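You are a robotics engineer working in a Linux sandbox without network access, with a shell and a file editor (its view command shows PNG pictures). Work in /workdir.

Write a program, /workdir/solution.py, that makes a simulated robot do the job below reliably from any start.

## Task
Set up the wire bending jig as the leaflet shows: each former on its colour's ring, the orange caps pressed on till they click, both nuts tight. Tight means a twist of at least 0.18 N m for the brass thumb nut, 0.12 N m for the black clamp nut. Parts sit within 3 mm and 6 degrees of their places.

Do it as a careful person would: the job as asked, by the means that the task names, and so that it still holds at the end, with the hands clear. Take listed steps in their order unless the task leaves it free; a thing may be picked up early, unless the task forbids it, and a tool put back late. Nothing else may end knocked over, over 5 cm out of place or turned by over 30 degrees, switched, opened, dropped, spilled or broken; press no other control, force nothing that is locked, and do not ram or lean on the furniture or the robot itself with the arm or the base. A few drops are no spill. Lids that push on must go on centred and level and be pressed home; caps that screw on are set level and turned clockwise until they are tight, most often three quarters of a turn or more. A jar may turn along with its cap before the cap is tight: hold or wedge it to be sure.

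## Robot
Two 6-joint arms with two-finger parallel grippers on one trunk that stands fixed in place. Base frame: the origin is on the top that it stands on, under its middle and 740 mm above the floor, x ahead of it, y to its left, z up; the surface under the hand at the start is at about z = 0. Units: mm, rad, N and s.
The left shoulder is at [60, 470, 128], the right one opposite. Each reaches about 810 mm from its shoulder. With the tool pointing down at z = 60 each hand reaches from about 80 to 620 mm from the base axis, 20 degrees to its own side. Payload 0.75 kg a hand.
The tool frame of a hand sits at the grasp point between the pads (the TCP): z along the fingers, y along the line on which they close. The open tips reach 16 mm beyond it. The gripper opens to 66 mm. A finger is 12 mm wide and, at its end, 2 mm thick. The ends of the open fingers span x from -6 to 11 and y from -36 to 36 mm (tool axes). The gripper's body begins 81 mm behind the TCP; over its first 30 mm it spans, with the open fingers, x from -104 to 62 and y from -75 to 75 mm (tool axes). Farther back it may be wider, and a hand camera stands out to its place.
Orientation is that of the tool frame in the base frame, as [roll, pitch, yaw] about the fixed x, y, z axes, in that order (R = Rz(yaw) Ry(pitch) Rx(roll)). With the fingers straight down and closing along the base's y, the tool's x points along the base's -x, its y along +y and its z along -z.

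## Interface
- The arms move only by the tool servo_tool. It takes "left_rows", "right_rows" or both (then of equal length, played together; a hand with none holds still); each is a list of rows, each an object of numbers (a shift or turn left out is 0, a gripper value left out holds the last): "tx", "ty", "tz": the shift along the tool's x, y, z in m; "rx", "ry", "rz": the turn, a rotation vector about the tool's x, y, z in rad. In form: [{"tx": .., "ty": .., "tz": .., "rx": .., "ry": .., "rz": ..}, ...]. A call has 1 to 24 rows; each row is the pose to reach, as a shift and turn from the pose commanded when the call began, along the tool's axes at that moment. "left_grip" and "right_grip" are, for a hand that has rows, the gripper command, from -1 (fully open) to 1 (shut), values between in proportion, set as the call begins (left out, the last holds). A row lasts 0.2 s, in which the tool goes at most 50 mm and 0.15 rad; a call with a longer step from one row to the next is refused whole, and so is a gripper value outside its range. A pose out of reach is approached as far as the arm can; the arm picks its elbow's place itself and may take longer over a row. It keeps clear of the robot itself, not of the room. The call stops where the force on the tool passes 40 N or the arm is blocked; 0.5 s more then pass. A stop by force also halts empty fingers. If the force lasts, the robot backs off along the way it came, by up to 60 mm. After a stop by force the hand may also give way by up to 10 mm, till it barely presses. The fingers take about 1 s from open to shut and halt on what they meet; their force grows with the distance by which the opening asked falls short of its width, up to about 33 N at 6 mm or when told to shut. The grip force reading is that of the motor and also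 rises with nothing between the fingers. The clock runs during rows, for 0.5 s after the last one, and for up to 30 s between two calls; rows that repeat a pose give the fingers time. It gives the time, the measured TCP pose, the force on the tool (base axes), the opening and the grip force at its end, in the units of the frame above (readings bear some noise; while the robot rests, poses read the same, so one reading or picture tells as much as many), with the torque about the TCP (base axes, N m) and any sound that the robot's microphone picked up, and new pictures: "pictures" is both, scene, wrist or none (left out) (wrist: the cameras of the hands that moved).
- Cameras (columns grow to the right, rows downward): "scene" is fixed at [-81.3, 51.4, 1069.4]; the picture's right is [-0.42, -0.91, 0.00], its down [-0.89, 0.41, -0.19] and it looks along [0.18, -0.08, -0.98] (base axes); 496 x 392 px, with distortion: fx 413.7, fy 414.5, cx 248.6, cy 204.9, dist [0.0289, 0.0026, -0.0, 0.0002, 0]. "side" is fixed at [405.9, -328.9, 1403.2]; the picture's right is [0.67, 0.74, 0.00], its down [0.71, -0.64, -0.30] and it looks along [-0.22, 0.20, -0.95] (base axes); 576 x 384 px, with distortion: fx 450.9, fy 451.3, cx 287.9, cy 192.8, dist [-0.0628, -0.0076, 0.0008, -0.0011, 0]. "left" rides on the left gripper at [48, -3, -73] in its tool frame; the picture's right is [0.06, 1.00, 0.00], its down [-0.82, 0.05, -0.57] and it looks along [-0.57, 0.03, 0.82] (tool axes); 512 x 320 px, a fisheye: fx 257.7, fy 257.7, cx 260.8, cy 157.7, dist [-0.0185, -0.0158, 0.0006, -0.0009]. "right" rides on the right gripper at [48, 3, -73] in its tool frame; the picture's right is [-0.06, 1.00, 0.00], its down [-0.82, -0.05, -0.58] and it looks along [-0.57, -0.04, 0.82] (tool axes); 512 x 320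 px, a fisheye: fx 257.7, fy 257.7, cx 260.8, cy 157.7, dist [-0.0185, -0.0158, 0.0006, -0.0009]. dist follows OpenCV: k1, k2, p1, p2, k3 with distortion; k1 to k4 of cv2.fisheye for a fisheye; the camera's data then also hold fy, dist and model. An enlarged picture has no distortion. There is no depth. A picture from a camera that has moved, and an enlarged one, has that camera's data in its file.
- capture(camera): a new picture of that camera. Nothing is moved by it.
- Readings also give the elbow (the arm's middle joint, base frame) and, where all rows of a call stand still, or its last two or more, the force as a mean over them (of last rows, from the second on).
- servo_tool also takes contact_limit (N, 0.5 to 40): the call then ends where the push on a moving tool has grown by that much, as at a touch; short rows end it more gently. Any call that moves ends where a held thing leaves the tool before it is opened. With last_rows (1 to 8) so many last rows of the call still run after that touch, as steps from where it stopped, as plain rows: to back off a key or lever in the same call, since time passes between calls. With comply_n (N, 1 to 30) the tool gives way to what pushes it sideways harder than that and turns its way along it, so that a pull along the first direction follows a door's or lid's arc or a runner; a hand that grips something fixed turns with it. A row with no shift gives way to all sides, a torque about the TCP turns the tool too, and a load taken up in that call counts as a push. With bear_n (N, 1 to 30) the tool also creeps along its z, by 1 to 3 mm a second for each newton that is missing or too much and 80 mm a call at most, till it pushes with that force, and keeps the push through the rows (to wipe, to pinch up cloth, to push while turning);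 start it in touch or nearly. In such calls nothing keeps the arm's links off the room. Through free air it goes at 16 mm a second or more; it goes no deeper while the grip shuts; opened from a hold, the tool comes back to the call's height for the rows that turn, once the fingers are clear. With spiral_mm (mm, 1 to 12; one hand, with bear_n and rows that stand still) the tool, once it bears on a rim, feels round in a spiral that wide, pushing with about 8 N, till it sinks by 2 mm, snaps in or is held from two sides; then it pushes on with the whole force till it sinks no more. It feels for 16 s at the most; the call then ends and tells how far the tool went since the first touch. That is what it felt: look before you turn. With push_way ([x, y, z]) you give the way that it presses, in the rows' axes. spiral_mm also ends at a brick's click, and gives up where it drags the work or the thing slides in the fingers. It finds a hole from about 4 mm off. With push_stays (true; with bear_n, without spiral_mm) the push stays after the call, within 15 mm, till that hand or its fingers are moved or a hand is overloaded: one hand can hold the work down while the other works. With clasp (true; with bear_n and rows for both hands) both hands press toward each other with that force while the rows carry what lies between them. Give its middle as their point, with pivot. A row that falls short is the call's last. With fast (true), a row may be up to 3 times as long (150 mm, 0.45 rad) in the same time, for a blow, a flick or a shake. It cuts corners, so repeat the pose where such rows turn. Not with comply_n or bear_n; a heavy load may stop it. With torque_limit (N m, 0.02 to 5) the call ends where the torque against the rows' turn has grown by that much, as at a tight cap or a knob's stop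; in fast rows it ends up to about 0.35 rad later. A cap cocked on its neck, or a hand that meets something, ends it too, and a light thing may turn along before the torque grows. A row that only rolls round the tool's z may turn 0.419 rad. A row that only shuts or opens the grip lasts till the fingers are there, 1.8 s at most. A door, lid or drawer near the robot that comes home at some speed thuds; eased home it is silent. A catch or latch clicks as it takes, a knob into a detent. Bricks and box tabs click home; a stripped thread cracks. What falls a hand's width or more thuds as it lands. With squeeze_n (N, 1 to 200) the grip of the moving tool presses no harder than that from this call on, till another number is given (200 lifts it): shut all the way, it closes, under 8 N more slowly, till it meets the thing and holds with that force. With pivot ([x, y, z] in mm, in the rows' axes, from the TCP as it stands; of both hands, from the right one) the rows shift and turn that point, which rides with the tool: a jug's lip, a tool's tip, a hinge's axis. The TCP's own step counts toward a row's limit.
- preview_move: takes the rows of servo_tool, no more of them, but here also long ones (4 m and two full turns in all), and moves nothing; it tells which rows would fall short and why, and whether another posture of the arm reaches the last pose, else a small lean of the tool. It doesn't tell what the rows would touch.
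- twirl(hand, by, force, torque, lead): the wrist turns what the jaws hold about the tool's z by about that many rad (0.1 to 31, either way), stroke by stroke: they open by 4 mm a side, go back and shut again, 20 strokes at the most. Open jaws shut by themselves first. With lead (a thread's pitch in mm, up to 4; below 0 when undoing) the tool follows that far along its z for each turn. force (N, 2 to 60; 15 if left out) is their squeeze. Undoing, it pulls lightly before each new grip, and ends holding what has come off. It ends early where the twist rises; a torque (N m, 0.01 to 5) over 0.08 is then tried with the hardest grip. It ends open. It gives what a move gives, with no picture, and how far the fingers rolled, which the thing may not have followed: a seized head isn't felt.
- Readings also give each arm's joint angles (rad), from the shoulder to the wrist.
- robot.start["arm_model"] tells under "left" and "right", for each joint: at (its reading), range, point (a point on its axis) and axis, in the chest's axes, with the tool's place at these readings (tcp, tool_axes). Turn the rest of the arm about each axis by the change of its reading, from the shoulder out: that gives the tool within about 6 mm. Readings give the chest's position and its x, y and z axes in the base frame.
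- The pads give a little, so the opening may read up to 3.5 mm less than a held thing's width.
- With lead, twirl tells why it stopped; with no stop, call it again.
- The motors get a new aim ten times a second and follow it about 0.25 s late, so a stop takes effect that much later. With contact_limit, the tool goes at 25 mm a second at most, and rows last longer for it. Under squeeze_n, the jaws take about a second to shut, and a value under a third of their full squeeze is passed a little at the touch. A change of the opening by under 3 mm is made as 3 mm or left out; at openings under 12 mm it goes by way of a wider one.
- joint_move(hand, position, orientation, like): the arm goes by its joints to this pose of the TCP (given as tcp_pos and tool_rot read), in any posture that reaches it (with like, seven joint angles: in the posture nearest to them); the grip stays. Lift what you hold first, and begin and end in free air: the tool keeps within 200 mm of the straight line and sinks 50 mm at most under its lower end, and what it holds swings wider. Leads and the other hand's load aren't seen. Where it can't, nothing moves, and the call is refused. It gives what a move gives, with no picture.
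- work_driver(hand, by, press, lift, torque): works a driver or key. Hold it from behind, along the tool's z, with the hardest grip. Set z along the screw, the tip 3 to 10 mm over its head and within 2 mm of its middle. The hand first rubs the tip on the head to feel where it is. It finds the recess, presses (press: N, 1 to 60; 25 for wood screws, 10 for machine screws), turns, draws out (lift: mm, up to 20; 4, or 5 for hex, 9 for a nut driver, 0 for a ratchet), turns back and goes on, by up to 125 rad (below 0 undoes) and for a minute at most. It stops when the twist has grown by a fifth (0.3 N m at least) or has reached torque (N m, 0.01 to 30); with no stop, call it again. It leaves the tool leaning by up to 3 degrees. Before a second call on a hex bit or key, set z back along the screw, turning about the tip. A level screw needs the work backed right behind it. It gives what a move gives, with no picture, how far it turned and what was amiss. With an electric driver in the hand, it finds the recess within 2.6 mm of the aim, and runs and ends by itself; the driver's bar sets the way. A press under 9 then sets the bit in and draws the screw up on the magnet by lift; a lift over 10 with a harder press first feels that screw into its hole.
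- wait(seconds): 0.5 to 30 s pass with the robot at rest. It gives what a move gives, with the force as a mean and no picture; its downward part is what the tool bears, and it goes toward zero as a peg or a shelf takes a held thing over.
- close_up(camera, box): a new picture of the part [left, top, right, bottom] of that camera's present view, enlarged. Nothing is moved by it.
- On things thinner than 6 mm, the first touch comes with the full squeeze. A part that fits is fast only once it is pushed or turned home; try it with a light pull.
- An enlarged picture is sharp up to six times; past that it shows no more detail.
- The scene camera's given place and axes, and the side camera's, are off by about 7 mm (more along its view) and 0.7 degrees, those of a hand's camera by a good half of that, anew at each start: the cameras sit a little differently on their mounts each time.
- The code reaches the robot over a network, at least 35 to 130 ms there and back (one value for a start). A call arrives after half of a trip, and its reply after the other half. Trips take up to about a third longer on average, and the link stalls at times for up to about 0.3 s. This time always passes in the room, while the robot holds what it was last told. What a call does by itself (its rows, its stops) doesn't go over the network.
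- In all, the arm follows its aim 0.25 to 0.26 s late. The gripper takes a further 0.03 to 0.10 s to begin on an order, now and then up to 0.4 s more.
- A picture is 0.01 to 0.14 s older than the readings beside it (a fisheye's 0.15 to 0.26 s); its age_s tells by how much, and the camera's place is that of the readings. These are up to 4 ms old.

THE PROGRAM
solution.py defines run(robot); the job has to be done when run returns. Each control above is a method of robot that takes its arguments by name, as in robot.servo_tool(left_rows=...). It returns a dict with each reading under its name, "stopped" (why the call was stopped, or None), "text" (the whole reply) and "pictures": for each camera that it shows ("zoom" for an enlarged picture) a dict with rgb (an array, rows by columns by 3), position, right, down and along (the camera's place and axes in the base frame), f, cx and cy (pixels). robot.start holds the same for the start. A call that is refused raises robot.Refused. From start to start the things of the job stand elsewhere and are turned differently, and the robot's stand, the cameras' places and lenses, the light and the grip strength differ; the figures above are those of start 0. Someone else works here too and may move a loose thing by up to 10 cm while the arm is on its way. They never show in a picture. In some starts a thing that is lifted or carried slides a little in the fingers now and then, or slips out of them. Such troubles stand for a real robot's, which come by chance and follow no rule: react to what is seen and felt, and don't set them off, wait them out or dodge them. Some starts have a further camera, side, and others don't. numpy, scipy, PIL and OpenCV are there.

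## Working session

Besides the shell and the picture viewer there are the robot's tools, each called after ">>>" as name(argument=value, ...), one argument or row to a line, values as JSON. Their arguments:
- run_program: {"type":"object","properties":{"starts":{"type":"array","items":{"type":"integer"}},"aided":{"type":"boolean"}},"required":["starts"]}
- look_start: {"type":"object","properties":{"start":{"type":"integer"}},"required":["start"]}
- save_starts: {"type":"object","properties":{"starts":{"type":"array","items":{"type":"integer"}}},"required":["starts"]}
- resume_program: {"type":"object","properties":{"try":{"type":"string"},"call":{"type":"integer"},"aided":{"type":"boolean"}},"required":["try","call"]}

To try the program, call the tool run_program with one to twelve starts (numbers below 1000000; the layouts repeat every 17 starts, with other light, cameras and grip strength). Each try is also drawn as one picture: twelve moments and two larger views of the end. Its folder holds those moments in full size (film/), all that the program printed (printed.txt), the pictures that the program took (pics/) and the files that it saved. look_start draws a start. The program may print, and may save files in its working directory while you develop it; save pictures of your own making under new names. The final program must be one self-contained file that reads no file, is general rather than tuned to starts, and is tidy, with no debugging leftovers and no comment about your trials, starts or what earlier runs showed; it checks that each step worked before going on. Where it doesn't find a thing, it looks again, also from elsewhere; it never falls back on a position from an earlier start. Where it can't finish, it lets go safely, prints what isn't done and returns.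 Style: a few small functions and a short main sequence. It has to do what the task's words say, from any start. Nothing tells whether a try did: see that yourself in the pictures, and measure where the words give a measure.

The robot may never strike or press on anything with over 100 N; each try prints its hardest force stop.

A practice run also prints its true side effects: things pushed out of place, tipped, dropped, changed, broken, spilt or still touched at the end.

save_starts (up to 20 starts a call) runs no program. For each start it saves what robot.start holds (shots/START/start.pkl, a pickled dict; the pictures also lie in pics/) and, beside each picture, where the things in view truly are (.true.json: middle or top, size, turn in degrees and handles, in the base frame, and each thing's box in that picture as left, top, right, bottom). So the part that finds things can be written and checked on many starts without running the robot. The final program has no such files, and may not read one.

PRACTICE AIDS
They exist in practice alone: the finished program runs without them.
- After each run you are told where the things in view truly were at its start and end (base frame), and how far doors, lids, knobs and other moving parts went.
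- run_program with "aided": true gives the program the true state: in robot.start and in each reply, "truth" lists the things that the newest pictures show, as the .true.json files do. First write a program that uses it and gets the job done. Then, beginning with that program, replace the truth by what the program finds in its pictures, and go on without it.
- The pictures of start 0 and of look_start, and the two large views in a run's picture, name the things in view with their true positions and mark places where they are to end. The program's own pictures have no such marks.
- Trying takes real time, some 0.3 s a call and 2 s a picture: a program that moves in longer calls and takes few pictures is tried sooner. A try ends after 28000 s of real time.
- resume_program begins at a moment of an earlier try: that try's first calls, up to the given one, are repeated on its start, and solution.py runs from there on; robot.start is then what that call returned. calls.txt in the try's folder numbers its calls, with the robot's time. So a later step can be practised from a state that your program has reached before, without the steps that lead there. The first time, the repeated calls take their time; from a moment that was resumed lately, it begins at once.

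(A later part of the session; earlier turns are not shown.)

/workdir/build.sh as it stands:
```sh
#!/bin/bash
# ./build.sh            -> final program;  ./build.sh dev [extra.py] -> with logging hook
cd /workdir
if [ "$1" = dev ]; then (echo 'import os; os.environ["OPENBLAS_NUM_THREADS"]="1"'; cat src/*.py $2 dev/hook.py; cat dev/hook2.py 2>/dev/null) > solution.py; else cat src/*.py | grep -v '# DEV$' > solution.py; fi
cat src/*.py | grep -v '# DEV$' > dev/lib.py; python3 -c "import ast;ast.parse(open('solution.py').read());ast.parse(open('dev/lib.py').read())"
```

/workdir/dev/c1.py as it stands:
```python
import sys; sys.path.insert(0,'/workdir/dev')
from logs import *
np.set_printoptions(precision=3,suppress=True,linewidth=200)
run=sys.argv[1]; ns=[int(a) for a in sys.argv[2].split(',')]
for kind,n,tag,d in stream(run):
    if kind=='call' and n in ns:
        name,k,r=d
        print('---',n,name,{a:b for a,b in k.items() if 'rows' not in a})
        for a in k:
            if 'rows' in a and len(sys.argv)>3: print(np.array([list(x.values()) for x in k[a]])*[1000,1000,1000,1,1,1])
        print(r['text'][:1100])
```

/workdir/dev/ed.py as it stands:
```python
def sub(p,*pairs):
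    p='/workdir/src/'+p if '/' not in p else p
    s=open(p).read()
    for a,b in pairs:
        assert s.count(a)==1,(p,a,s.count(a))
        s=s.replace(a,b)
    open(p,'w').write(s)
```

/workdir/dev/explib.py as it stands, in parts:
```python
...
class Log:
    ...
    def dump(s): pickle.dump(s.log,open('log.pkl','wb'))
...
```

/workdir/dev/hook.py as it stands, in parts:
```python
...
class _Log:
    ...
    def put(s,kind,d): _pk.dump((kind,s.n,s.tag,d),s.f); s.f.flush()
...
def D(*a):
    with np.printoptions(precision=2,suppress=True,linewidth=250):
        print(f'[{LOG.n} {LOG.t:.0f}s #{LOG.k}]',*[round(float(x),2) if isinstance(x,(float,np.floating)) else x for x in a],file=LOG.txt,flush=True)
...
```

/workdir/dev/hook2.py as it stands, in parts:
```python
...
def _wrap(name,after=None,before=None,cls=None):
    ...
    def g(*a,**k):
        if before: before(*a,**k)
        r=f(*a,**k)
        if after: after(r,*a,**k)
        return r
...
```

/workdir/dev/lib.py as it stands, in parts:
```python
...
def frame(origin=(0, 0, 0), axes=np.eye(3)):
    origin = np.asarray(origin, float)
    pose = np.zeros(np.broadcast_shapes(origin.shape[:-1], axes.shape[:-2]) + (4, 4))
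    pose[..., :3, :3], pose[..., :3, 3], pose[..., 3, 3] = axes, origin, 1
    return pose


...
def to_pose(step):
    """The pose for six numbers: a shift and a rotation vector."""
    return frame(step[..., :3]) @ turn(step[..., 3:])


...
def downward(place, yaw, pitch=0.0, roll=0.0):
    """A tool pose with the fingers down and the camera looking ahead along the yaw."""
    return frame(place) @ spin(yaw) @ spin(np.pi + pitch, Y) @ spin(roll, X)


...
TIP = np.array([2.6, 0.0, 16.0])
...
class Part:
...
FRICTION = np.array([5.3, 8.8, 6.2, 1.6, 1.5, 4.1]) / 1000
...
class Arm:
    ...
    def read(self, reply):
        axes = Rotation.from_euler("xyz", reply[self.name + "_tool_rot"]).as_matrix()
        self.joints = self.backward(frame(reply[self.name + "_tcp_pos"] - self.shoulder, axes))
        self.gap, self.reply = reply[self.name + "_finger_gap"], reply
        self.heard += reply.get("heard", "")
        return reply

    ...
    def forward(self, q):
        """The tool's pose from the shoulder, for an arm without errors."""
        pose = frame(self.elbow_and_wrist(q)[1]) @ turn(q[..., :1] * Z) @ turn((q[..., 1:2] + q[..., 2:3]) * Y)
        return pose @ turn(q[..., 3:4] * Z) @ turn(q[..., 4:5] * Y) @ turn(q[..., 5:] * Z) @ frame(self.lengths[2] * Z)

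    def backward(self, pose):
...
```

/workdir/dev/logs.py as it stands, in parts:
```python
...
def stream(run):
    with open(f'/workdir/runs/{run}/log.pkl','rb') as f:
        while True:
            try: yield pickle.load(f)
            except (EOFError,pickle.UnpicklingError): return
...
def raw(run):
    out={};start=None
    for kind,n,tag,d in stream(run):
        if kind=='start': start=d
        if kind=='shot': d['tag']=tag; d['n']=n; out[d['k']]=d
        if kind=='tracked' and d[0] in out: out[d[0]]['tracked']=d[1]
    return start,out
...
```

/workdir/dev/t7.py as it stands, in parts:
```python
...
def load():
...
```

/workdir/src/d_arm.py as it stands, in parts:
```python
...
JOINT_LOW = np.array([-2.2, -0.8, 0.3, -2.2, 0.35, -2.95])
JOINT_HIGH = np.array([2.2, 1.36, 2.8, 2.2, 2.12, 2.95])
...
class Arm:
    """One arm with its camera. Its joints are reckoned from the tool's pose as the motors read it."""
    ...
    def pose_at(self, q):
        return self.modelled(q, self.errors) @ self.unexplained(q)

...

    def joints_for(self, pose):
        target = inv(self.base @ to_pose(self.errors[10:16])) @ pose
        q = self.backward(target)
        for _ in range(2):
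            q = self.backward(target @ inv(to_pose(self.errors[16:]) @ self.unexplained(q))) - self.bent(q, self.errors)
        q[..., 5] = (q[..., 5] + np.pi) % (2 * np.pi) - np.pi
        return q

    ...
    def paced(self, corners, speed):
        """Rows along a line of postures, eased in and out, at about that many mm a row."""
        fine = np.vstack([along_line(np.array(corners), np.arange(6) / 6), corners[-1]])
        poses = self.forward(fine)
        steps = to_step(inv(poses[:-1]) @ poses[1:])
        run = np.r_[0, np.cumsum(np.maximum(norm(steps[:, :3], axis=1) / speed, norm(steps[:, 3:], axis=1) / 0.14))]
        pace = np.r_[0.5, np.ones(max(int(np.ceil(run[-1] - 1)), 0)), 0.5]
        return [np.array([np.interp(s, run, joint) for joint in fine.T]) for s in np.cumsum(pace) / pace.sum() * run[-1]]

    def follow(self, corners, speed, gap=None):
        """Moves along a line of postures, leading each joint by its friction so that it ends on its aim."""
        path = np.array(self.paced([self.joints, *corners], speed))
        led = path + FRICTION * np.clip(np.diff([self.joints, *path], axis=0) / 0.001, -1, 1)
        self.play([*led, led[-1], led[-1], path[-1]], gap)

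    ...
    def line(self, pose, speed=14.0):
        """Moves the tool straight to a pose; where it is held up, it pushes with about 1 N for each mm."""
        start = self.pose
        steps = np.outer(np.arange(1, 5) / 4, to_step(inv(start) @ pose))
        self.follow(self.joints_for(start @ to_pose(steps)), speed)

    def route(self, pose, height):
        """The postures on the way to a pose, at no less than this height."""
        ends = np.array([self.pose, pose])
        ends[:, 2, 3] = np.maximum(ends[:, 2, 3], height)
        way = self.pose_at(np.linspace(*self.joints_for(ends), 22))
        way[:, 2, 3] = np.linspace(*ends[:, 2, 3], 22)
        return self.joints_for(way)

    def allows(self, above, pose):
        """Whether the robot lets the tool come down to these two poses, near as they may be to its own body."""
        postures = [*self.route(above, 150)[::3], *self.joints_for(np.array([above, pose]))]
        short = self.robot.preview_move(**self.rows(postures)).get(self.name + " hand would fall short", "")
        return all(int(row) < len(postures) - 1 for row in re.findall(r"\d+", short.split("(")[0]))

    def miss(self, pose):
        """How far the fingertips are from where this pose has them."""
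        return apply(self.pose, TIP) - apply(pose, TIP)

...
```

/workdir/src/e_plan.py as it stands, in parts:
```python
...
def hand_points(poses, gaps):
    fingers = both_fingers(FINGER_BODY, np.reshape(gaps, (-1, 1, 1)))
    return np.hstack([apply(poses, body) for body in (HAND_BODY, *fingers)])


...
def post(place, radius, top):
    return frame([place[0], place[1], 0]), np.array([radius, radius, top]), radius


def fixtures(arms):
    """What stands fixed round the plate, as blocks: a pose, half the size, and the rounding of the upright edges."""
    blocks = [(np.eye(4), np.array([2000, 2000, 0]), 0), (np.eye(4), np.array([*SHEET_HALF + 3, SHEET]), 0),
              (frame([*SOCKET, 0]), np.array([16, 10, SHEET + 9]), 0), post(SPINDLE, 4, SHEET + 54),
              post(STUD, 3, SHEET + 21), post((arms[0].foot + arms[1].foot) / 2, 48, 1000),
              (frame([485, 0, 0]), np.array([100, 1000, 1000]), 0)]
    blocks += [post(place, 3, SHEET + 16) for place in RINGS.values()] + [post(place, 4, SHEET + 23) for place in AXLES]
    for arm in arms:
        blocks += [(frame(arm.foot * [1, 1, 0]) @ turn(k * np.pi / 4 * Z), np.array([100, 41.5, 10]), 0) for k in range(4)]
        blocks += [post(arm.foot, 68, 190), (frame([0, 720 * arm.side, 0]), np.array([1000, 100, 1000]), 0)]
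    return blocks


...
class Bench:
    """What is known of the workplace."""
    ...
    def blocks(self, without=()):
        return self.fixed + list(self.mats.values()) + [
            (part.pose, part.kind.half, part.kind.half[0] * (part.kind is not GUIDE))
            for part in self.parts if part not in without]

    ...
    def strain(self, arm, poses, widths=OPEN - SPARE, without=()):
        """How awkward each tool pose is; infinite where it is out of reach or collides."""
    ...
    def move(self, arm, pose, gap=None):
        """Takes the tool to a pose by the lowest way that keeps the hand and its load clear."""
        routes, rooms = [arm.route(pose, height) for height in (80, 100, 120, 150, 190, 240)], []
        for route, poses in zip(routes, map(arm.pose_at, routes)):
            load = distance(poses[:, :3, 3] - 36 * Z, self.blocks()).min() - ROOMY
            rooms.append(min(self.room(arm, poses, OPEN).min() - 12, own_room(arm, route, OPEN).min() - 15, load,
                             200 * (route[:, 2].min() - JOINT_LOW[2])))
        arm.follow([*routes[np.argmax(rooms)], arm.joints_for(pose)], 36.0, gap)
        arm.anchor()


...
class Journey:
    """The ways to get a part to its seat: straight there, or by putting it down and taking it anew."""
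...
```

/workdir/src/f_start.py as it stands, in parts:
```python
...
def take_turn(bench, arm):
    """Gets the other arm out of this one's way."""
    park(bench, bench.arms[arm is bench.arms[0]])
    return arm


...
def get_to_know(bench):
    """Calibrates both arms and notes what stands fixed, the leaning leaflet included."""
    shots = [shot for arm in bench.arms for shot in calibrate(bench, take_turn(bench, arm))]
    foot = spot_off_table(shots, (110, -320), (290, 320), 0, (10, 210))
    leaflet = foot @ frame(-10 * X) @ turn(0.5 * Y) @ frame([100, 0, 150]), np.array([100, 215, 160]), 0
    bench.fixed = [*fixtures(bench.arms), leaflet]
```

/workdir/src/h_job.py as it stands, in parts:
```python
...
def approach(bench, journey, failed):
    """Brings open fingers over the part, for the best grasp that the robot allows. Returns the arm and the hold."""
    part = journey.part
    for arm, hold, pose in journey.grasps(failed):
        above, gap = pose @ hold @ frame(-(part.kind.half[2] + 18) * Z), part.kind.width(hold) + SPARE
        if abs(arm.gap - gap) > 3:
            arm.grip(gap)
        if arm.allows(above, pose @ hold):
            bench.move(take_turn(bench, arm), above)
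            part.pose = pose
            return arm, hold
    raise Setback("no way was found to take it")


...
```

```bash
cd /workdir; python3 - <<'E'
import sys; sys.path.insert(0,'dev')
from ed import sub
sub('d_arm.py',("norm(steps[:, 3:], axis=1) / 0.14","norm(steps[:, 3:], axis=1) / 0.115"),
("    def joints_for(self, pose):\n","    def joints_for(self, pose, roll=0.0):\n        \"\"\"The posture for a pose, with the last joint within half a turn of roll.\"\"\"\n"),
("(q[..., 5] + np.pi) % (2 * np.pi) - np.pi\n","roll + (q[..., 5] - roll + np.pi) % (2 * np.pi) - np.pi\n"),
("self.follow(self.joints_for(start @ to_pose(steps)), speed)","self.follow(self.joints_for(start @ to_pose(steps), self.joints[5]), speed)"),
('''        ends = np.array([self.pose, pose])
        ends[:, 2, 3] = np.maximum(ends[:, 2, 3], height)
        way = self.pose_at(np.linspace(*self.joints_for(ends), 22))
        way[:, 2, 3] = np.linspace(*ends[:, 2, 3], 22)
        return self.joints_for(way)
''','''        way, heights = (self.joints, self.joints_for(pose)), np.maximum([self.pose[2, 3], pose[2, 3]], height)
        for count in (2, 22):
            way = np.linspace(*way, count)
            poses = self.pose_at(way)
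            poses[:, 2, 3] = np.linspace(*heights, count)
            way = np.clip(self.joints_for(poses, way[:, 5]), JOINT_LOW - 0.05, JOINT_HIGH + 0.05)
        return way
'''))
sub('e_plan.py',(",\n                             200 * (route[:, 2].min() - JOINT_LOW[2])))","))"),
("(frame([485, 0, 0]), np.array([100, 1000, 1000]), 0)]","(frame([485, 0, 0]), np.array([100, 1000, 1000]), 0), (frame([0, -720, 0]), np.array([1000, 100, 1000]), 0)]"),
("        blocks += [post(arm.foot, 68, 190), (frame([0, 720 * arm.side, 0]), np.array([1000, 100, 1000]), 0)]\n","        blocks.append(post(arm.foot, 68, 190))\n"))
sub('h_job.py',("        if arm.allows(above, pose @ hold):\n            bench.move(take_turn(bench, arm), above)","        if take_turn(bench, arm).allows(above, pose @ hold):\n            bench.move(arm, above)"))
E
cat >> dev/hook2.py <<'E'
def _dump(bench,journey,failed):
    LOG.put('bench',dict(arms=[{k:v for k,v in a.__dict__.items() if k not in('robot','reply')} for a in bench.arms],fixed=bench.fixed,mats=bench.mats,
      parts=[(p.kind.name,p.pose,p.score,p.inspected,p.placed) for p in bench.parts],index=bench.parts.index(journey.part),seat=journey.seat,failed=failed))
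_wrap('approach',before=_dump)
E
cat >> dev/logs.py <<'E'
KN={k.name:k for k in lib.KINDS}
def benches(run):
    for kind,n,tag,d in stream(run):
        if kind!='bench': continue
        arms=[]
        for x in d['arms']: a=lib.Arm.__new__(lib.Arm); a.__dict__=x; arms.append(a)
        b=lib.Bench(arms,d['fixed'],d['mats'],[lib.Part(KN[p[0]],*p[1:]) for p in d['parts']])
        yield n,b,lib.Journey(b,b.parts[d['index']],d['seat']),d['failed']
E
cat > dev/x.py <<'E'
def run(robot):
    bench = Bench([Arm(robot, "left"), Arm(robot, "right")])
    get_to_know(bench)
    for arm in bench.arms[::-1]:
        take_turn(bench,arm)
        for yaw,pitch in ((0,0),(0,.35),(0,-.35),(0,.7),(0,-.7),(0,.95),(0,-.95),(1.5,0),(1.5,.7),(1.5,-.7),(-1.2,.7),(-1.2,-.7)):
            pose=downward([-140,150*arm.side,0],-arm.side*yaw,pitch)@frame(-TIP)
            pose=frame(-hand_points(pose[None],30)[0,:,2].min()*Z)@pose
            if np.isinf(bench.strain(arm,(frame(10*Z)@pose)[None],20)[0]): continue
            bench.move(arm,frame(15*Z)@pose,30)
            out=[]
            for h in (6,4,2,0,-2,-4):
                arm.line(frame(h*Z)@pose,4); out.append(arm.miss(pose)[2])
            D('touch',arm.name,yaw,pitch,np.array(out),arm.miss(pose)[:2])
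            arm.line(frame(20*Z)@pose)
E
./build.sh dev dev/x.py
```

```text
(no output)
```

>>> run_program(
  starts=[4,2],
  aided=true,
)

```text
start 4: the program ran to its end; ended at 251 s after 137 calls; force stops 1, the hardest at 47 N; side effects: jig base is still touched; picture: runs/016_start4/film.png
truly, at the start (base frame, mm): wire jig plate middle [280.0, -5.0, 35.0], turned -90.0 degrees; gold wire spool middle [398.0, 422.0, 21.0], turned 74.0 degrees; brown brake disc middle [370.0, 297.0, 15.0], turned -90.0 degrees; steel roller middle [214.0, 411.0, 7.0], turned -97.0 degrees; steel roller middle [313.0, 381.0, 17.0], turned 91.0 degrees; steel roller middle [312.0, 245.0, 17.0], turned -90.0 degrees; red former middle [428.0, -284.0, 16.0], turned -5.0 degrees; yellow former middle [372.0, -323.0, 20.0], turned -90.0 degrees; green former middle [418.0, -392.0, 17.0], turned 127.0 degrees; blue former middle [308.0, -250.0, 20.0], turned -90.0 degrees; purple former middle [367.0, -431.0, 10.0], turned 114.0 degrees; slotted wire guide middle [372.0, -180.0, 7.0], turned 82.0 degrees; brass thumb nut middle [370.0, 237.0, 18.0], turned -90.0 degrees; orange axle cap middle [217.0, 371.0, 8.0], turned -113.0 degrees; orange axle cap middle [260.0, 305.0, 18.0], turned -90.0 degrees; orange axle cap middle [434.0, 304.0, 8.0], turned -67.0 degrees
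truly, at the end (base frame, mm): wire jig plate middle [280.0, -5.0, 35.0], turned -90.0 degrees; gold wire spool middle [398.0, 422.0, 21.0], turned 74.0 degrees; brown brake disc middle [370.0, 297.0, 15.0], turned -90.0 degrees; steel roller middle [214.0, 411.0, 7.0], turned -97.0 degrees; steel roller middle [313.0, 381.0, 17.0], turned 91.0 degrees; steel roller middle [312.0, 245.0, 17.0], turned -90.0 degrees; red former middle [428.0, -284.0, 16.0], turned -5.0 degrees; yellow former middle [372.0, -323.0, 20.0], turned -90.0 degrees; green former middle [418.0, -392.0, 17.0], turned 127.0 degrees; blue former middle [308.0, -250.0, 20.0], turned -90.0 degrees; purple former middle [367.0, -431.0, 10.0], turned 114.0 degrees; slotted wire guide middle [372.0, -180.0, 7.0], turned 82.0 degrees; brass thumb nut middle [370.0, 237.0, 18.0], turned -90.0 degrees; orange axle cap middle [217.0, 371.0, 8.0], turned -113.0 degrees; orange axle cap middle [260.0, 305.0, 18.0], turned -90.0 degrees; orange axle cap middle [434.0, 304.0, 8.0], turned -67.0 degrees
CRASH self.play([*led, led[-1], led[-1], path[-1]], gap)
    ~~~~~~~~~^^^^^^^^^^^^^^^^^^^^^^^^^^^^^^^^^^^^^^^^^
  File "solution.py", line 700, in play
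    raise Setback(f"the {self.name} arm was {stopped}")
<run_path>.Setback: the left arm was stopped in row 15 (left hand): the force on the tool passed its limit at 47 N (the readings are from after the stop); the commanded pose is now the measured one

real 167 cpu 6 pics 22

start 2: the program ran to its end; ended at 292 s after 157 calls; force stops 1, the hardest at 46 N; side effects: none; picture: runs/016_start2/film.png
truly, at the start (base frame, mm): wire jig plate middle [330.0, -5.0, 35.0], turned -90.0 degrees; gold wire spool middle [479.0, 426.0, 15.0], turned 92.0 degrees; brown brake disc middle [275.0, 426.0, 5.0], turned -88.0 degrees; steel roller middle [321.0, 427.0, 7.0], turned 64.0 degrees; steel roller middle [424.0, 360.0, 17.0], turned -63.0 degrees; steel roller middle [456.0, 237.0, 17.0], turned -174.0 degrees; red former middle [420.0, -253.0, 20.0], turned -90.0 degrees; yellow former middle [422.0, -323.0, 20.0], turned -90.0 degrees; green former middle [448.0, -402.0, 20.0], turned -161.0 degrees; blue former middle [365.0, -411.0, 20.0], turned 1.0 degrees; purple former middle [487.0, -357.0, 9.0], turned 94.0 degrees; slotted wire guide middle [310.0, -280.0, 26.0], turned 0.0 degrees; brass thumb nut middle [481.0, 301.0, 8.0], turned 25.0 degrees; orange axle cap middle [412.0, 416.0, 8.0], turned 47.0 degrees; orange axle cap middle [417.0, 242.0, 18.0], turned 163.0 degrees; orange axle cap middle [371.0, 423.0, 8.0], turned -25.0 degrees
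truly, at the end (base frame, mm): wire jig plate middle [330.0, -5.0, 35.0], turned -90.0 degrees; gold wire spool middle [479.0, 426.0, 15.0], turned 92.0 degrees; brown brake disc middle [275.0, 426.0, 5.0], turned -88.0 degrees; steel roller middle [321.0, 427.0, 7.0], turned 64.0 degrees; steel roller middle [424.0, 360.0, 17.0], turned -63.0 degrees; steel roller middle [456.0, 237.0, 17.0], turned -174.0 degrees; red former middle [420.0, -253.0, 20.0], turned -90.0 degrees; yellow former middle [422.0, -323.0, 20.0], turned -90.0 degrees; green former middle [448.0, -402.0, 20.0], turned -161.0 degrees; blue former middle [365.0, -411.0, 20.0], turned 1.0 degrees; purple former middle [487.0, -357.0, 9.0], turned 94.0 degrees; slotted wire guide middle [310.0, -280.0, 26.0], turned 0.0 degrees; brass thumb nut middle [481.0, 301.0, 8.0], turned 25.0 degrees; orange axle cap middle [412.0, 416.0, 8.0], turned 47.0 degrees; orange axle cap middle [417.0, 242.0, 18.0], turned 163.0 degrees; orange axle cap middle [371.0, 423.0, 8.0], turned -25.0 degrees
CRASH self.play([*led, led[-1], led[-1], path[-1]], gap)
    ~~~~~~~~~^^^^^^^^^^^^^^^^^^^^^^^^^^^^^^^^^^^^^^^^^
  File "solution.py", line 700, in play
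    raise Setback(f"the {self.name} arm was {stopped}")
<run_path>.Setback: the left arm was stopped in row 16 (left hand): the force on the tool passed its limit at 46 N (the readings are from after the stop); the commanded pose is now the measured one

real 195 cpu 6 pics 24
```

```bash
cd /workdir; grep -h touch runs/016*/dev.txt | sed -E 's/ +/ /g; s/^[^t]*touch//'
```

```text
 right 0 0 [ 6.83 4.45 3.35 0.46 -0.34 -0.34] [ 0.15 -0.89]
 right 0 0.35 [7.04 4.16 1.62 0.22 0.11 0.1 ] [ 0.42 -0.31]
 right 0 -0.35 [5.41 3.58 1.65 0.27 0.07 0.07] [0.18 0.18]
 right 0 0.7 [5.06 4.95 2.68 0.6 0.6 0.59] [0.07 0.64]
 right 0 -0.7 [5.96 5.04 2.18 0.56 0.31 0.41] [1.12 1.35]
 right 0 -0.95 [6.36 3.88 2.51 1.29 0.15 0.24] [0.33 1.11]
 right 1.5 0 [ 7.31 4.12 2.23 -0.18 -0.17 -0.29] [0.28 0.18]
 right 1.5 0.7 [6.59 4.59 2.33 0.8 0.49 0.49] [0.23 0.61]
 right 1.5 -0.7 [6.44 4.85 2.7 0.46 0.74 0.86] [1.91 1.84]
 right -1.2 0.7 [5.53 4.27 2.31 0.78 0.51 0.39] [1.12 1.7 ]
 left 0 0 [ 4.61 3.71 0.71 -0.2 -0.9 -0.9 ] [ 1.46 -0.36]
 left 0 0.35 [ 4.27 3.96 0.56 -0.63 -0.63 -0.63] [-0.26 -0.08]
 left 0 -0.35 [ 4.98 4.68 1.18 0.39 -0.41 -0.4 ] [ 0.11 -0.45]
 right 0 0 [ 6.01 5.21 2.44 0.94 -0.28 -0.36] [1.36 0.47]
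 right 0 0.35 [ 5.15 3.48 0.53 0.13 0.11 -0.01] [0.9 1.56]
 right 0 -0.35 [5.71 4.62 0.77 0.35 0.3 0.03] [1.47 1.92]
 right 0 0.7 [6.59 4.21 3.49 0.43 0.22 0.23] [-0.61 -0.18]
 right 0 -0.7 [8.49 6.73 3.58 1.96 0.14 0.04] [0.7 0.87]
 right 0 -0.95 [ 7.37 6.25 3.54 1.97 -0.1 -0.05] [0.22 1.11]
 right 1.5 0 [ 4.54 4.13 0.13 -0.17 -0.16 -0.26] [ 0.28 -0.21]
 right -1.2 0.7 [ 5.49 2.42 0.09 -0.04 -0. -0.06] [2.57 1.31]
 left 0 0 [ 4.28 3.09 -0.02 0.06 -1.04 -1.06] [0.92 0.13]
 left 0 0.35 [ 4.61 4.05 0.87 -0.57 -0.86 -0.87] [ 0.65 -0.1 ]
 left 0 -0.35 [ 4.44 3.24 2.29 -0.52 -0.67 -0.68] [-0.37 -0.87]
```

```bash
cd /workdir; python3 dev/c1.py 016_start4 135,136,137 | grep -E "^---|left_tcp|left_joint|stopp|reach"; python3 dev/c1.py 016_start2 156,157 | grep -E "^---|left_tcp|left_joint|stopp|reach"; ls runs/016_start4/film; python3 -c "
import cv2,glob,numpy as np
a=[cv2.resize(cv2.imread(sorted(glob.glob(f'runs/016_start{s}/film/*'))[-1]),(640,480)) for s in (4,2)]
cv2.imwrite('dev/v.png',np.hstack(a))"
```

```text
--- 135 servo_tool {}
left_tcp_pos: [128.3, 138.5, 16.6]
left_joint angles: [1.557, 0.171, 0.0, 2.164, -0.445, 0.826, 1.85]
--- 136 servo_tool {}
left_tcp_pos: [129.5, 142.6, 34.4]
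left_joint angles: [1.55, 0.122, 0.0, 2.154, -0.415, 0.885, 1.805]
--- 137 servo_tool {'left_grip': 0.09090909090909094}
left_tcp_pos: [150.3, 133.7, 57.6]
left_joint angles: [0.981, 0.328, 0.0, 1.895, 0.614, 1.351, 0.703]
stopped in row 15 (left hand): the force on the tool passed its limit at 47 N (the readings are from after the stop); the commanded pose is now the measured one
--- 156 servo_tool {}
left_tcp_pos: [186.2, 147.8, 37.9]
left_joint angles: [1.374, 0.129, 0.0, 2.129, -0.412, 0.869, 1.655]
--- 157 servo_tool {'left_grip': 0.09090909090909094}
left_tcp_pos: [203.1, 139.5, 60.5]
left_joint angles: [0.867, 0.414, 0.0, 1.752, 0.555, 1.477, 0.675]
stopped in row 16 (left hand): the force on the tool passed its limit at 46 N (the readings are from after the stop); the commanded pose is now the measured one
00_0s.png
01_19s.png
02_39s.png
03_51s.png
04_75s.png
05_93s.png
06_112s.png
07_136s.png
08_161s.png
09_180s.png
10_216s.png
11_251s.png
```

View /workdir/dev/v.png

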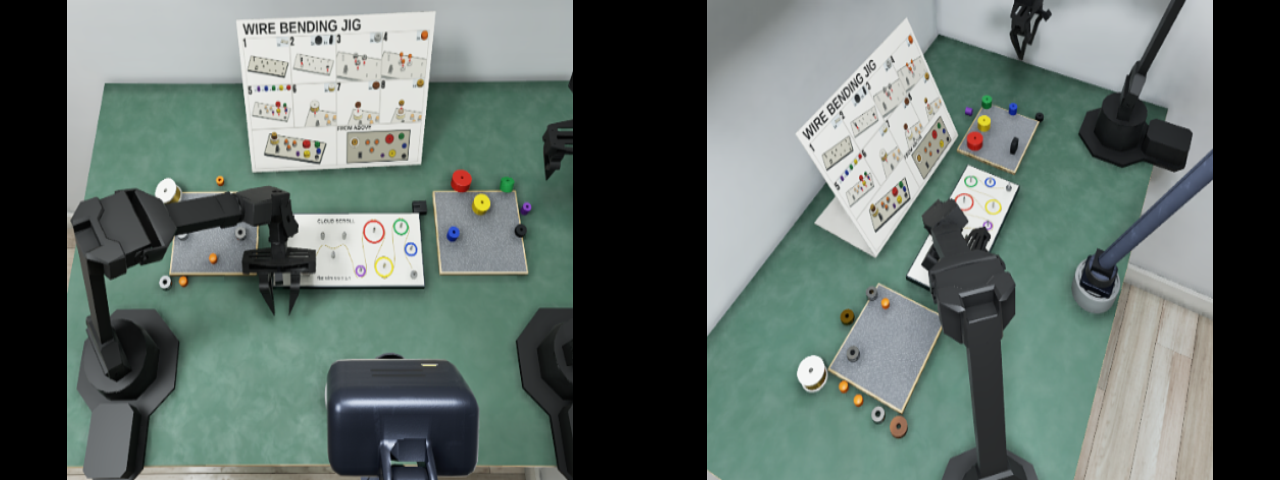

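```bash
cd /workdir; cat > dev/g.sh <<'E'
#!/bin/bash
# g.sh RUN PATTERN BEFORE AFTER WIDTH
sed -E 's/ +/ /g; s/\[ /[/g; s/ \]/]/g' /workdir/runs/$1/dev.txt | grep -v "every row" | grep -B${3:-0} -A${4:-0} -E "$2" | cut -c1-${5:-150}
E
chmod +x dev/g.sh; for s in 1 2 4 5 7 8 9 10 12 13 14; do echo -n "$s: "; dev/g.sh 015_start$s "=====|PECK" | grep -v '^--' | awk '/=====/{n=$5} /PECK/{printf "%s:%s ",n,$5}'; echo; done; dev/g.sh 015_start12 "SETBACK it would" 36 | head -18;  dev/g.sh 015_start5 "cannot be put" 6
```

```text
1: 
2: 
4: slotted:10.96 steel:16.37 steel:13.25 steel:13.82 orange:6.81 
5: steel:14.43 steel:14.15 steel:14.64 steel:9.51 purple:5.1 
7: steel:21.42 steel:19.01 steel:21.52 steel:10.04 
8: orange:5.4 orange:5.08 orange:7.63 orange:6.08 
9: steel:20.62 
10: gold:35.0 gold:34.13 brass:5.4 
12: steel:12.73 steel:13.75 steel:14.11 steel:14.24 steel:14.17 steel:14.08 steel:13.14 steel:14.14 steel:16.92 steel:13.56 steel:15.21 steel:15.14 steel:15.17 steel:14.84 steel:10.98 steel:14.74 
13: steel:14.81 
14: steel:12.68 steel:14.96 steel:14.97 steel:14.76 steel:14.89 steel:14.78 steel:14.85 steel:14.45 steel:14.83 brass:4.79 
[224 471s #63] part steel roller [67.64 403.73 17.09] 2 0.56 TRUE [67. 403. 17.] 0
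[227 477s #63] grasp left strain 0.4 lean 1.51 slant 0.0 own 161.3
[228 477s #64] resight 0.54 [0. 0.27 -1.19]
[231 482s #64] gripped 24.2 26.0 [-0.11 -0.06 -0.32 -0.21 -0.02 -0.29]
[233 484s #65] hold 0.31 [-0.02 0.09 -0.26] slid 0.27 [-1.72 0.15 2.09] -4.08
[235 489s #66] hold 0.39 [-0.05 -0.04 0.1] slid 0.44 [0.45 -0.09 -0.61] 1.7
[236 489s #67] plate 0.2 [0.23 -0.16 -0.39 0.02 -0.04 -0.07]
[243 501s #67] goal [-16. 33. 22.6] [0. 0. 1.] lean 0.05 strain 0.37 miss [0.28 0.41 25.77] elbow 1.01
[244 502s #67] sink [-0.03 0.16 21.5] [4.9, -7.0, 0.0] 24.2
[245 504s #67] sink [-0.93 2.2 18.67] [-5.2, 8.7, -1.9] 24.2
[246 506s #67] sink [0.03 0.25 16.07] [-0.7, 1.2, -0.6] 24.2
[247 508s #67] sink [-0.25 0.82 12.82] [1.6, -2.0, -0.3] 24.2
[248 510s #67] sink [0.25 0.71 12.73] [-0.2, -0.4, 3.4] 24.2
[248 510s #67] PECK 12.73
[254 520s #67] sink [0.81 -0.14 13.75] [4.2, -5.5, 2.0] 24.2
[254 520s #67] PECK 13.75
[262 533s #67] sink [0.57 -0.34 14.1] [1.2, 0.3, 2.3] 24.0
[263 535s #67] sink [0.57 -0.37 14.11] [-2.6, 5.0, 4.2] 24.0
[555 1027s #133] resight 0.48 [1.03 0.39 0.26]
[557 1031s #133] gripped 29.6 30.85 [-0.43 0.66 1.01 -0.08 -0.02 -0.14]
[559 1033s #134] hold 0.27 [-0.25 -0.11 -0.39] slid 0.28 [-0.16 -0.11 -0.58] -0.04
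[561 1039s #135] hold 0.15 [0.01 0.01 -0.05] slid 0.2 [3.2 -0. -3.5] 8.18
[564 1048s #135] sink [-0.55 0.16 5.48] [1.1, 0.2, -1.5] 29.6
[565 1050s #135] sink [1.14 0.3 -0.31] [0.5, 0.2, 2.0] 29.6
[567 1053s #135] SETBACK the green former cannot be put down as it is held
```

```bash
cd /workdir; ./build.sh dev; cat > dev/c3.py <<'E'
import sys,os; sys.path.insert(0,'/workdir/dev')
from logs import *
from lib import *
np.set_printoptions(precision=1,suppress=True,linewidth=200)
def moves(run):
    out={'left':[],'right':[]}; A={}; C={}
    for kind,n,tag,d in stream(run):
        if kind=='start':
            for nm in out:
                a=Arm.__new__(Arm); m=d['arm_model'][nm]; links=np.array([*np.array(m["point"])[[1,3,5]],m["tcp"]]); a.shoulder=links[0]+d["chest position"]; a.lengths=norm(np.diff(links,axis=0),axis=1); a.name=nm; a.heard=''; a.read(d); A[nm]=a; C[nm]=a.forward(a.joints)
        if kind=='call' and d[0]=='servo_tool':
            nm='left' if 'left_rows' in d[1] else 'right'; a=A[nm]
            rows=np.array([list(x.values()) for x in d[1][nm+'_rows']])*[1000,1000,1000,1,1,1]
            P=C[nm]@to_pose(rows); Q=a.backward(np.concatenate([C[nm][None],P])); q0=a.joints; a.read(d[2])
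            C[nm]=a.forward(a.joints) if d[2]['stopped'] or 'out of reach' in d[2]['text'] else P[-1]
            if not d[2]['stopped']: out[nm].append(dict(n=n,tag=tag,Q=Q,q0=q0,q=a.joints,gap=a.gap,F=d[2][nm+'_ft_force']))
    return out,A
if __name__=='__main__':
    D={}
    for s in (2,5,7,8,10,12,13,14):
        out,A=moves(f'015_start{s}'); D[s]=out
        for nm,M in out.items():
            res=[];off=[];sd=[]
            for j in range(6):
                R=np.array([(np.sign(m['Q'][-2,j]-m['Q'][-1,j]),m['q'][j]-m['Q'][-2,j]) for m in M if m['gap']>60 and abs(m['Q'][-2,j]-m['Q'][-1,j])>0.9*FRICTION[j]])
                p,mn=np.median(R[R[:,0]>0,1]),np.median(R[R[:,0]<0,1])
                res.append((mn-p)/2*1000); off.append((p+mn)/2*1000); sd.append(1480*np.median(abs(R[:,1]-np.where(R[:,0]>0,p,mn))))
            print(s,nm[0],'F',np.array(res),'off',np.array(off),'sd',np.array(sd))
    pickle.dump(D,open('/workdir/dev/moves.pkl','wb'))
E
OPENBLAS_NUM_THREADS=1 python3 dev/c3.py
```

```text
2 l F [ 4.5  7.2  3.1  8.7 -0.2  7. ] off [ 1.2  5.7 -1.9 -2.9  1.7  1.1] sd [2.2 4.9 4.4 4.4 4.1 3.9]
2 r F [ 3.8  6.7 11.3  7.1  3.   6.5] off [ -0.9   1.1   6.4   8.9  -2.9 -12.3] sd [ 4.4  6.   5.9  6.8  4.5 11.2]
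5 l F [2.6 5.3 6.9 5.8 1.4 6.3] off [-2.3 -4.9  6.2 10.6 -2.8 -3.1] sd [3.6 5.5 3.2 2.9 3.2 5.4]
5 r F [ 4.6  6.6 10.1  7.3  4.4  8.1] off [ -0.3   0.4  -0.1   2.7  -2.1 -10.8] sd [ 3.9 10.9  8.8  8.8  7.  15. ]
7 l F [ 4.   8.8  6.6  4.9 -0.4  5.4] off [-2.3  3.6  2.8  1.9 -1.5 -4. ] sd [3.2 5.4 7.6 3.9 5.3 4.3]
7 r F [6.1 6.9 6.7 8.9 1.8 6.3] off [ -1.4   5.2   2.2   5.1  -2.8 -10.7] sd [5.8 7.7 4.6 2.4 4.  9.8]
8 l F [5.4 4.4 5.  2.5 1.5 6.5] off [ 1.3  0.5  3.9  6.4  1.5 -0.9] sd [4.7 9.2 5.5 3.7 3.6 7.5]
8 r F [ 3.2  0.2 12.4  3.6  2.6  1.4] off [  0.3   3.8   1.1   3.6  -4.9 -10. ] sd [ 6.4 19.   9.8 11.   5.2 13.3]
10 l F [ 3.3  9.4  6.1  6.7 -0.6  7.2] off [ 2.6 -2.5  3.4 -7.9 -2.7  5.6] sd [ 3.   6.1  5.2 12.2  4.1  6.4]
10 r F [5.  4.7 7.8 8.1 0.1 5.6] off [-1.   2.2  1.3  5.9 -1.5 -5. ] sd [6.8 8.  5.7 7.  3.7 9.8]
12 l F [5.4 7.2 5.7 4.  2.5 5.7] off [ 0.5  2.4  1.2  1.3 -4.4  4.4] sd [2.8 4.  5.1 6.3 3.5 4.8]
12 r F [3.5 8.6 6.9 7.6 0.6 6. ] off [-2.6  1.5  3.6  5.6 -1.3 -4.5] sd [2.4 3.7 2.7 3.5 2.1 4.6]
13 l F [4.  6.5 4.9 4.  0.2 4.9] off [-1.3 -3.1  2.7 -3.6 -1.1  1.4] sd [4.3 6.8 6.  6.2 3.7 5.3]
13 r F [4.5 6.  7.2 5.8 0.8 5.6] off [-0.6  4.3  3.1  4.5 -3.5 -7.2] sd [7.3 6.3 5.6 7.4 3.7 6.6]
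14 l F [6.1 8.  8.2 5.9 2.4 4.9] off [-0.2  5.4  0.8  5.  -2.7 -1.4] sd [4.5 6.  6.3 5.1 5.4 3.8]
14 r F [4.3 6.1 7.4 4.9 2.4 7.2] off [-1.7  1.8  1.9 -0.2 -3.7 -8.1] sd [3.6 8.  6.9 9.6 4.2 9.4]
```

```bash
cd /workdir; cat > dev/c4.py <<'E'
import pickle,numpy as np,sys
np.set_printoptions(precision=1,suppress=True,linewidth=200,formatter={'float':lambda x:f'{x:5.1f}'})
D=pickle.load(open('/workdir/dev/moves.pkl','rb'))
M=[m for m in D[int(sys.argv[1])]['left'] if int(sys.argv[2])<=m['n']<=int(sys.argv[3])]
r=M[0]['q']
for m in M: print(m['n'],len(m['Q'])-1,'led',1000*(m['Q'][-2]-r)[:5],'q',1000*(m['q']-r)[:5],'q-led',1000*(m['q']-m['Q'][-2])[:5],'lead',np.int32(np.round(1000*(m['Q'][-2]-m['Q'][-1])))[:5])
E
python3 dev/c4.py 12 235 262
```

```text
237 5 led [  7.7 -27.1  13.5 -13.8   2.3] q [  0.0   0.0   0.0   0.0   0.0] q-led [ -7.7  27.1 -13.5  13.8  -2.3] lead [ 5 -9  6 -2 -1]
238 5 led [  1.8 -30.6   8.0 -15.0   6.4] q [ -0.3  -5.5   1.5  -4.2  -0.2] q-led [ -2.1  25.1  -6.5  10.8  -6.6] lead [-1 -9  1 -2  2]
239 5 led [  2.6 -31.2   3.0 -13.6   7.6] q [ -0.2  -4.0  -2.0  -4.7   8.0] q-led [ -2.8  27.2  -4.9   8.9   0.4] lead [ 0 -9 -4  0  2]
240 5 led [  2.4 -32.3  13.7 -13.1   3.2] q [  0.1  -4.5  -1.7  -5.1   6.5] q-led [ -2.3  27.8 -15.4   8.0   3.3] lead [ 0 -9  6  0 -1]
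241 5 led [  1.6 -33.2  14.2 -12.5   2.3] q [ -0.1  -5.8   2.5  -4.3  -0.9] q-led [ -1.7  27.4 -11.8   8.3  -3.3] lead [-1 -9  6  1 -1]
242 5 led [  2.1 -32.7   1.2 -13.2   6.7] q [  0.0  -6.4  -0.5  -2.9   7.7] q-led [ -2.1  26.2  -1.7  10.4   1.0] lead [ 0 -8 -6  0  2]
243 5 led [  1.6 -30.3  10.2 -14.8   2.4] q [  0.4  -6.9  -0.1  -3.6   4.9] q-led [ -1.2  23.4 -10.3  11.2   2.4] lead [-1 -5  2 -1 -1]
244 6 led [  0.9 -10.3  24.5 -14.1 -14.4] q [ -0.2  -6.5  14.0  -4.2 -14.8] q-led [ -1.2   3.8 -10.5   9.8  -0.4] lead [-1  9  6  0 -2]
245 6 led [  1.5  -5.8  30.1 -13.9 -25.8] q [  0.2  -7.5  25.6  -4.2 -20.3] q-led [ -1.3  -1.7  -4.6   9.8   5.5] lead [ 0  9  5  0 -2]
246 6 led [  0.8  -2.7  23.3 -14.0 -33.2] q [  0.1   1.5  18.6  -4.8 -24.4] q-led [ -0.7   4.2  -4.7   9.2   8.8] lead [-1  9 -6  0 -2]
247 6 led [  0.8   0.1  39.6 -13.8 -40.0] q [ -0.2  -0.6  33.6  -4.1 -41.7] q-led [ -1.0  -0.8  -6.0   9.7  -1.7] lead [-1  9  6  0 -2]
248 6 led [  1.0   3.8  32.7 -14.1 -48.5] q [  0.6   0.0  32.7  -4.3 -42.4] q-led [ -0.4  -3.8   0.0   9.8   6.1] lead [-1  9 -5  0 -2]
249 5 led [ -0.9  -6.1  18.5 -13.9 -22.2] q [  1.1   1.4  17.0  -3.2 -16.9] q-led [  2.0   7.5  -1.5  10.7   5.2] lead [-3  9 -6  0  1]
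250 5 led [ -3.8 -15.7  35.2 -15.1 -30.9] q [  0.8   0.0  29.1  -5.2 -34.4] q-led [  4.6  15.8  -6.1   9.9  -3.5] lead [-5  0  6 -1 -1]
251 5 led [ -3.5  -9.2  19.4 -13.3 -24.4] q [  1.0   1.2  23.6  -7.3 -22.3] q-led [  4.4  10.4   4.3   6.0   2.1] lead [-4  6 -6  1  1]
252 5 led [ -4.5 -14.1  18.7 -11.4 -28.7] q [ -0.4  -0.2  24.9  -3.8 -29.2] q-led [  4.1  13.9   6.3   7.6  -0.5] lead [-5  1 -6  2 -1]
253 5 led [ -1.0  -7.7  17.7 -13.8 -25.0] q [ -0.2  -0.4  24.9  -4.3 -30.9] q-led [  0.8   7.3   7.2   9.4  -5.9] lead [-1  7 -6  0  1]
254 6 led [ -1.2   0.6  39.2 -13.5 -43.8] q [  0.1  -1.1  31.2  -3.7 -41.8] q-led [  1.3  -1.7  -8.0   9.8   2.0] lead [-1  9  6  0 -2]
255 5 led [ -2.2 -12.3  15.3 -13.8 -21.0] q [ -0.3  -0.4  22.7  -4.3 -24.5] q-led [  1.9  11.9   7.4   9.5  -3.6] lead [-2  4 -6 -1  1]
256 5 led [ -2.8  -2.3   6.4 -13.4 -18.0] q [ -0.7  -0.6  10.1  -5.3 -16.7] q-led [  2.1   1.6   3.7   8.1   1.3] lead [-2  9 -6  0  1]
257 5 led [ -1.9  -0.4  16.3 -12.3 -22.0] q [ -0.8   0.1  12.5  -3.9 -22.2] q-led [  1.1   0.5  -3.8   8.5  -0.2] lead [-1  9  3  1 -2]
258 5 led [ -1.6   1.1   8.7 -13.6 -18.5] q [ -1.3   4.2   7.5  -4.6 -16.0] q-led [  0.3   3.1  -1.3   9.0   2.5] lead [-1  9 -4  0  1]
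259 5 led [ -0.4  -2.9  19.9 -13.0 -22.7] q [ -0.7   4.2  17.7  -3.3 -20.3] q-led [ -0.3   7.1  -2.2   9.8   2.4] lead [ 0  4  6  0 -1]
260 5 led [ -2.0  -2.5   5.1 -14.4 -21.2] q [ -0.2   3.3  10.2  -4.6 -17.7] q-led [  1.9   5.7   5.1   9.8   3.5] lead [-1  5 -6 -1  0]
261 5 led [ -3.8   2.2  14.8 -13.3 -23.5] q [ -1.4   3.1  11.6  -2.2 -21.7] q-led [  2.4   1.0  -3.2  11.1   1.7] lead [-3  9  3  0 -1]
262 6 led [ -1.2   7.9  25.4 -14.5 -36.7] q [ -1.5   7.8  14.1  -2.2 -28.0] q-led [ -0.3  -0.1 -11.3  12.3   8.6] lead [ 0  9  6 -1 -1]
```

```bash
cd /workdir; cat dev/vh.py; for s in 1 2 4 5 7 8 9 10 12 13 14; do dev/g.sh 015_start$s "=====|hold" | grep -v '^--' | tr -d '[]' | awk -v s=$s '/=====/{n=$5} /hold/{if ($10>1.15*$5+0.02 || $5<0.12) print s,n,$0}'; done; cat runs/015*/dev.txt | grep TRUE | tr -d '[]' | sed -E 's/.*part ([a-z]+)[a-z ]+/\1 /' | awk 'NF>9{e=sqrt(($2-$8)^2+($3-$9)^2+($4-$10)^2); t=$5-$11; if(t<0)t=-t; if(e>2.5||t>3) print}'
```

```text
from logs import *; from lib import *; from show import grid; from t5 import draw,K
run=sys.argv[1]; H={d[0]:d for kind,n,tag,d in stream(run) if kind=='held'}
ks=[int(a) for a in sys.argv[2].split(',')] if len(sys.argv)>2 else list(H)
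st,sh=shots(run,lambda d:d['k'] in ks); ims=[]
for s in sh:
    s.pose=s.mount; ims.append(draw(K[H[s.k][1]],s,H[s.k][2],txt=str(s.k),size=280))
grid(ims,5)
2 steel 246 505s #67 hold 0.31 -0.01 -0.01 -1.02 slid 0.39 -1.83 0.08 1.26 -6.47
2 purple 431 819s #110 hold 0.18 0.13 0.11 -0.37 slid 0.24 0.61 0.13 -0.83 2.23
2 green 512 947s #129 hold 0.2 0.46 0.01 0.67 slid 0.25 0.04 -0.01 1.3 2.88
2 yellow 541 991s #137 hold 0.16 -0.02 0.01 0.26 slid 0.21 -0.86 -0.06 1.94 0.63
4 slotted 186 422s #45 hold 0.13 0.83 0.01 0.89 slid 0.23 -0.18 0.01 3.05 1.95
4 orange 534 1008s #126 hold 0.25 0.04 0.11 -0.28 slid 0.33 1.29 0.12 0.58 14.83
4 orange 555 1047s #131 hold 0.19 -0.21 -0.03 0.14 slid 0.26 -0.98 0.03 1.97 4.81
4 orange 577 1086s #136 hold 0.13 0.41 0.04 0.11 slid 0.17 0.51 0.03 1.25 4.77
4 orange 597 1121s #141 hold 0.11 0.69 0.04 0.35 slid 0.16 0.15 0.06 2.23 -0.37
4 orange 672 1239s #155 hold 0.17 0.1 0.05 0.59 slid 0.22 -0.21 0.09 1.41 -0.2
4 purple 702 1289s #163 hold 0.16 -0.09 0.05 0.56 slid 0.21 -1.87 -0.12 3.56 2.77
5 orange 391 748s #96 hold 0.15 -0.52 0.02 -0.19 slid 0.21 -1.21 0.05 2.37 3.28
5 purple 478 902s #116 hold 0.23 -0.35 -0.05 1.23 slid 0.31 -0.74 -0.06 2.01 0.91
5 blue 535 996s #128 hold 0.24 -0.27 -0.04 0.59 slid 0.3 -0.91 -0.03 1.55 2.47
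5 green 561 1039s #135 hold 0.15 0.01 0.01 -0.05 slid 0.2 3.2 -0. -3.5 8.18
5 green 579 1071s #139 hold 0.18 0.07 -0.11 0.67 slid 0.26 -0.61 -0.11 2.26 1.33
7 slotted 167 384s #43 hold 0.12 0.29 0.01 0.1 slid 0.18 -0.58 0.01 1.66 1.58
8 steel 415 690s #83 hold 0.33 -0.15 0.1 -0.22 slid 0.43 0.92 0.11 -1.98 1.64
8 purple 623 1044s #124 hold 0.2 -0.19 -0.02 0.7 slid 0.25 -1.71 -0.07 3.22 3.24
9 steel 315 620s #74 hold 0.26 0.35 -0.05 -0.46 slid 0.33 1.13 -0.05 -1.43 2.62
10 black 79 116s #35 hold 0.2 -0.45 -0.1 0.61 slid 0.26 -1.85 -0.12 2.49 -2.7
10 orange 295 592s #78 hold 0.12 0.6 0.07 0.22 slid 0.17 0.44 0.1 0.73 2.87
12 black 76 109s #35 hold 0.12 0.52 -0.04 0.69 slid 0.18 -1.61 -0.01 3.78 -3.09
12 orange 519 959s #99 hold 0.1 0.27 0.04 0.26 slid 0.18 -0.93 0. 3.31 0.0
12 orange 547 1006s #105 hold 0.26 -0.08 -0.03 0.06 slid 0.32 1.27 -0.03 0.5 14.31
13 black 81 113s #37 hold 0.18 -0.41 0.02 0.64 slid 0.23 -2.4 -0.04 3.49 -2.24
14 purple 518 955s #106 hold 0.23 -0.05 -0.01 0.32 slid 0.3 -1.33 -0.05 2.62 3.08
14 green 583 1061s #121 hold 0.16 -0.43 -0.06 0.31 slid 0.21 -0.51 -0.03 0.92 1.36
slotted -53.68 -438.72    8.48 146 0.27 TRUE  -49. -442.    7. 90
slotted -53.52 -439.18    9.32 148 0.27 TRUE  -49. -442.    7. 90
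steel -33.38 426.19   4.27 2 0.51 TRUE -32. 426.   7. 0
steel -33.38 426.35   4.79 2 0.51 TRUE -32. 426.   7. 0
steel -33.3  426.33   4.46 2 0.51 TRUE -32. 426.   7. 0
steel 103.85 427.61   2.43 6 0.49 TRUE 107. 425.   7. 0
```

```bash
cd /workdir; cat > dev/h1.py <<'E'
import sys,os; sys.path.insert(0,'/workdir/dev')
from logs import *
P=[]
for s in (2,4,5,7,8,9,10,12,13,14):
    run=f'015_start{s}'; H={d[0]:d for kind,n,tag,d in stream(run) if kind=='held'}
    st,rw=raw(run)
    for k in H:
        if k+1 in H and k-1 not in H:
            for j in(k,k+1): rw[j]['truth']=None
            P.append((s,k,H[k][1],H[k][3],rw[k],rw[k+1]))
print(len(P)); pickle.dump(P,open('/workdir/dev/held.pkl','wb'))
E
python3 dev/h1.py; cd dev; python3 vh.py 015_start12 34,35,66,67,98,99,105,106 ; cp v.png v2.png; python3 vh.py 015_start5 134,135,138,139,115,116; python3 -c "
import cv2,numpy as np
a,b=cv2.imread('v2.png'),cv2.imread('v.png'); print(a.shape,b.shape); a[280:,840:]=b[:280,560:1120]; b[:280,560:840]=b[:280,1120:]; b[:280,840:1120]=b[280:,:280]; cv2.imwrite('v.png',np.vstack([a,b[:280]]))"
```

```text
135
(480, 1280, 3) (480, 1280, 3)Traceback (most recent call last):
  File "/workdir/dev/vh.py", line 6, in <module>
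    s.pose=s.mount; ims.append(draw(K[H[s.k][1]],s,H[s.k][2],txt=str(s.k),size=280))
                                      ~^^^^^
KeyError: 34
Traceback (most recent call last):
  File "/workdir/dev/vh.py", line 6, in <module>
    s.pose=s.mount; ims.append(draw(K[H[s.k][1]],s,H[s.k][2],txt=str(s.k),size=280))
                                      ~^^^^^
KeyError: 138
Traceback (most recent call last):
  File "<string>", line 3, in <module>
    a,b=cv2.imread('v2.png'),cv2.imread('v.png'); print(a.shape,b.shape); a[280:,840:]=b[:280,560:1120]; b[:280,560:840]=b[:280,1120:]; b[:280,840:1120]=b[280:,:280]; cv2.imwrite('v.png',np.vstack([a,b[:280]]))
                                                                          ~^^^^^^^^^^^
ValueError: could not broadcast input array from shape (280,560,3) into shape (200,440,3)
```

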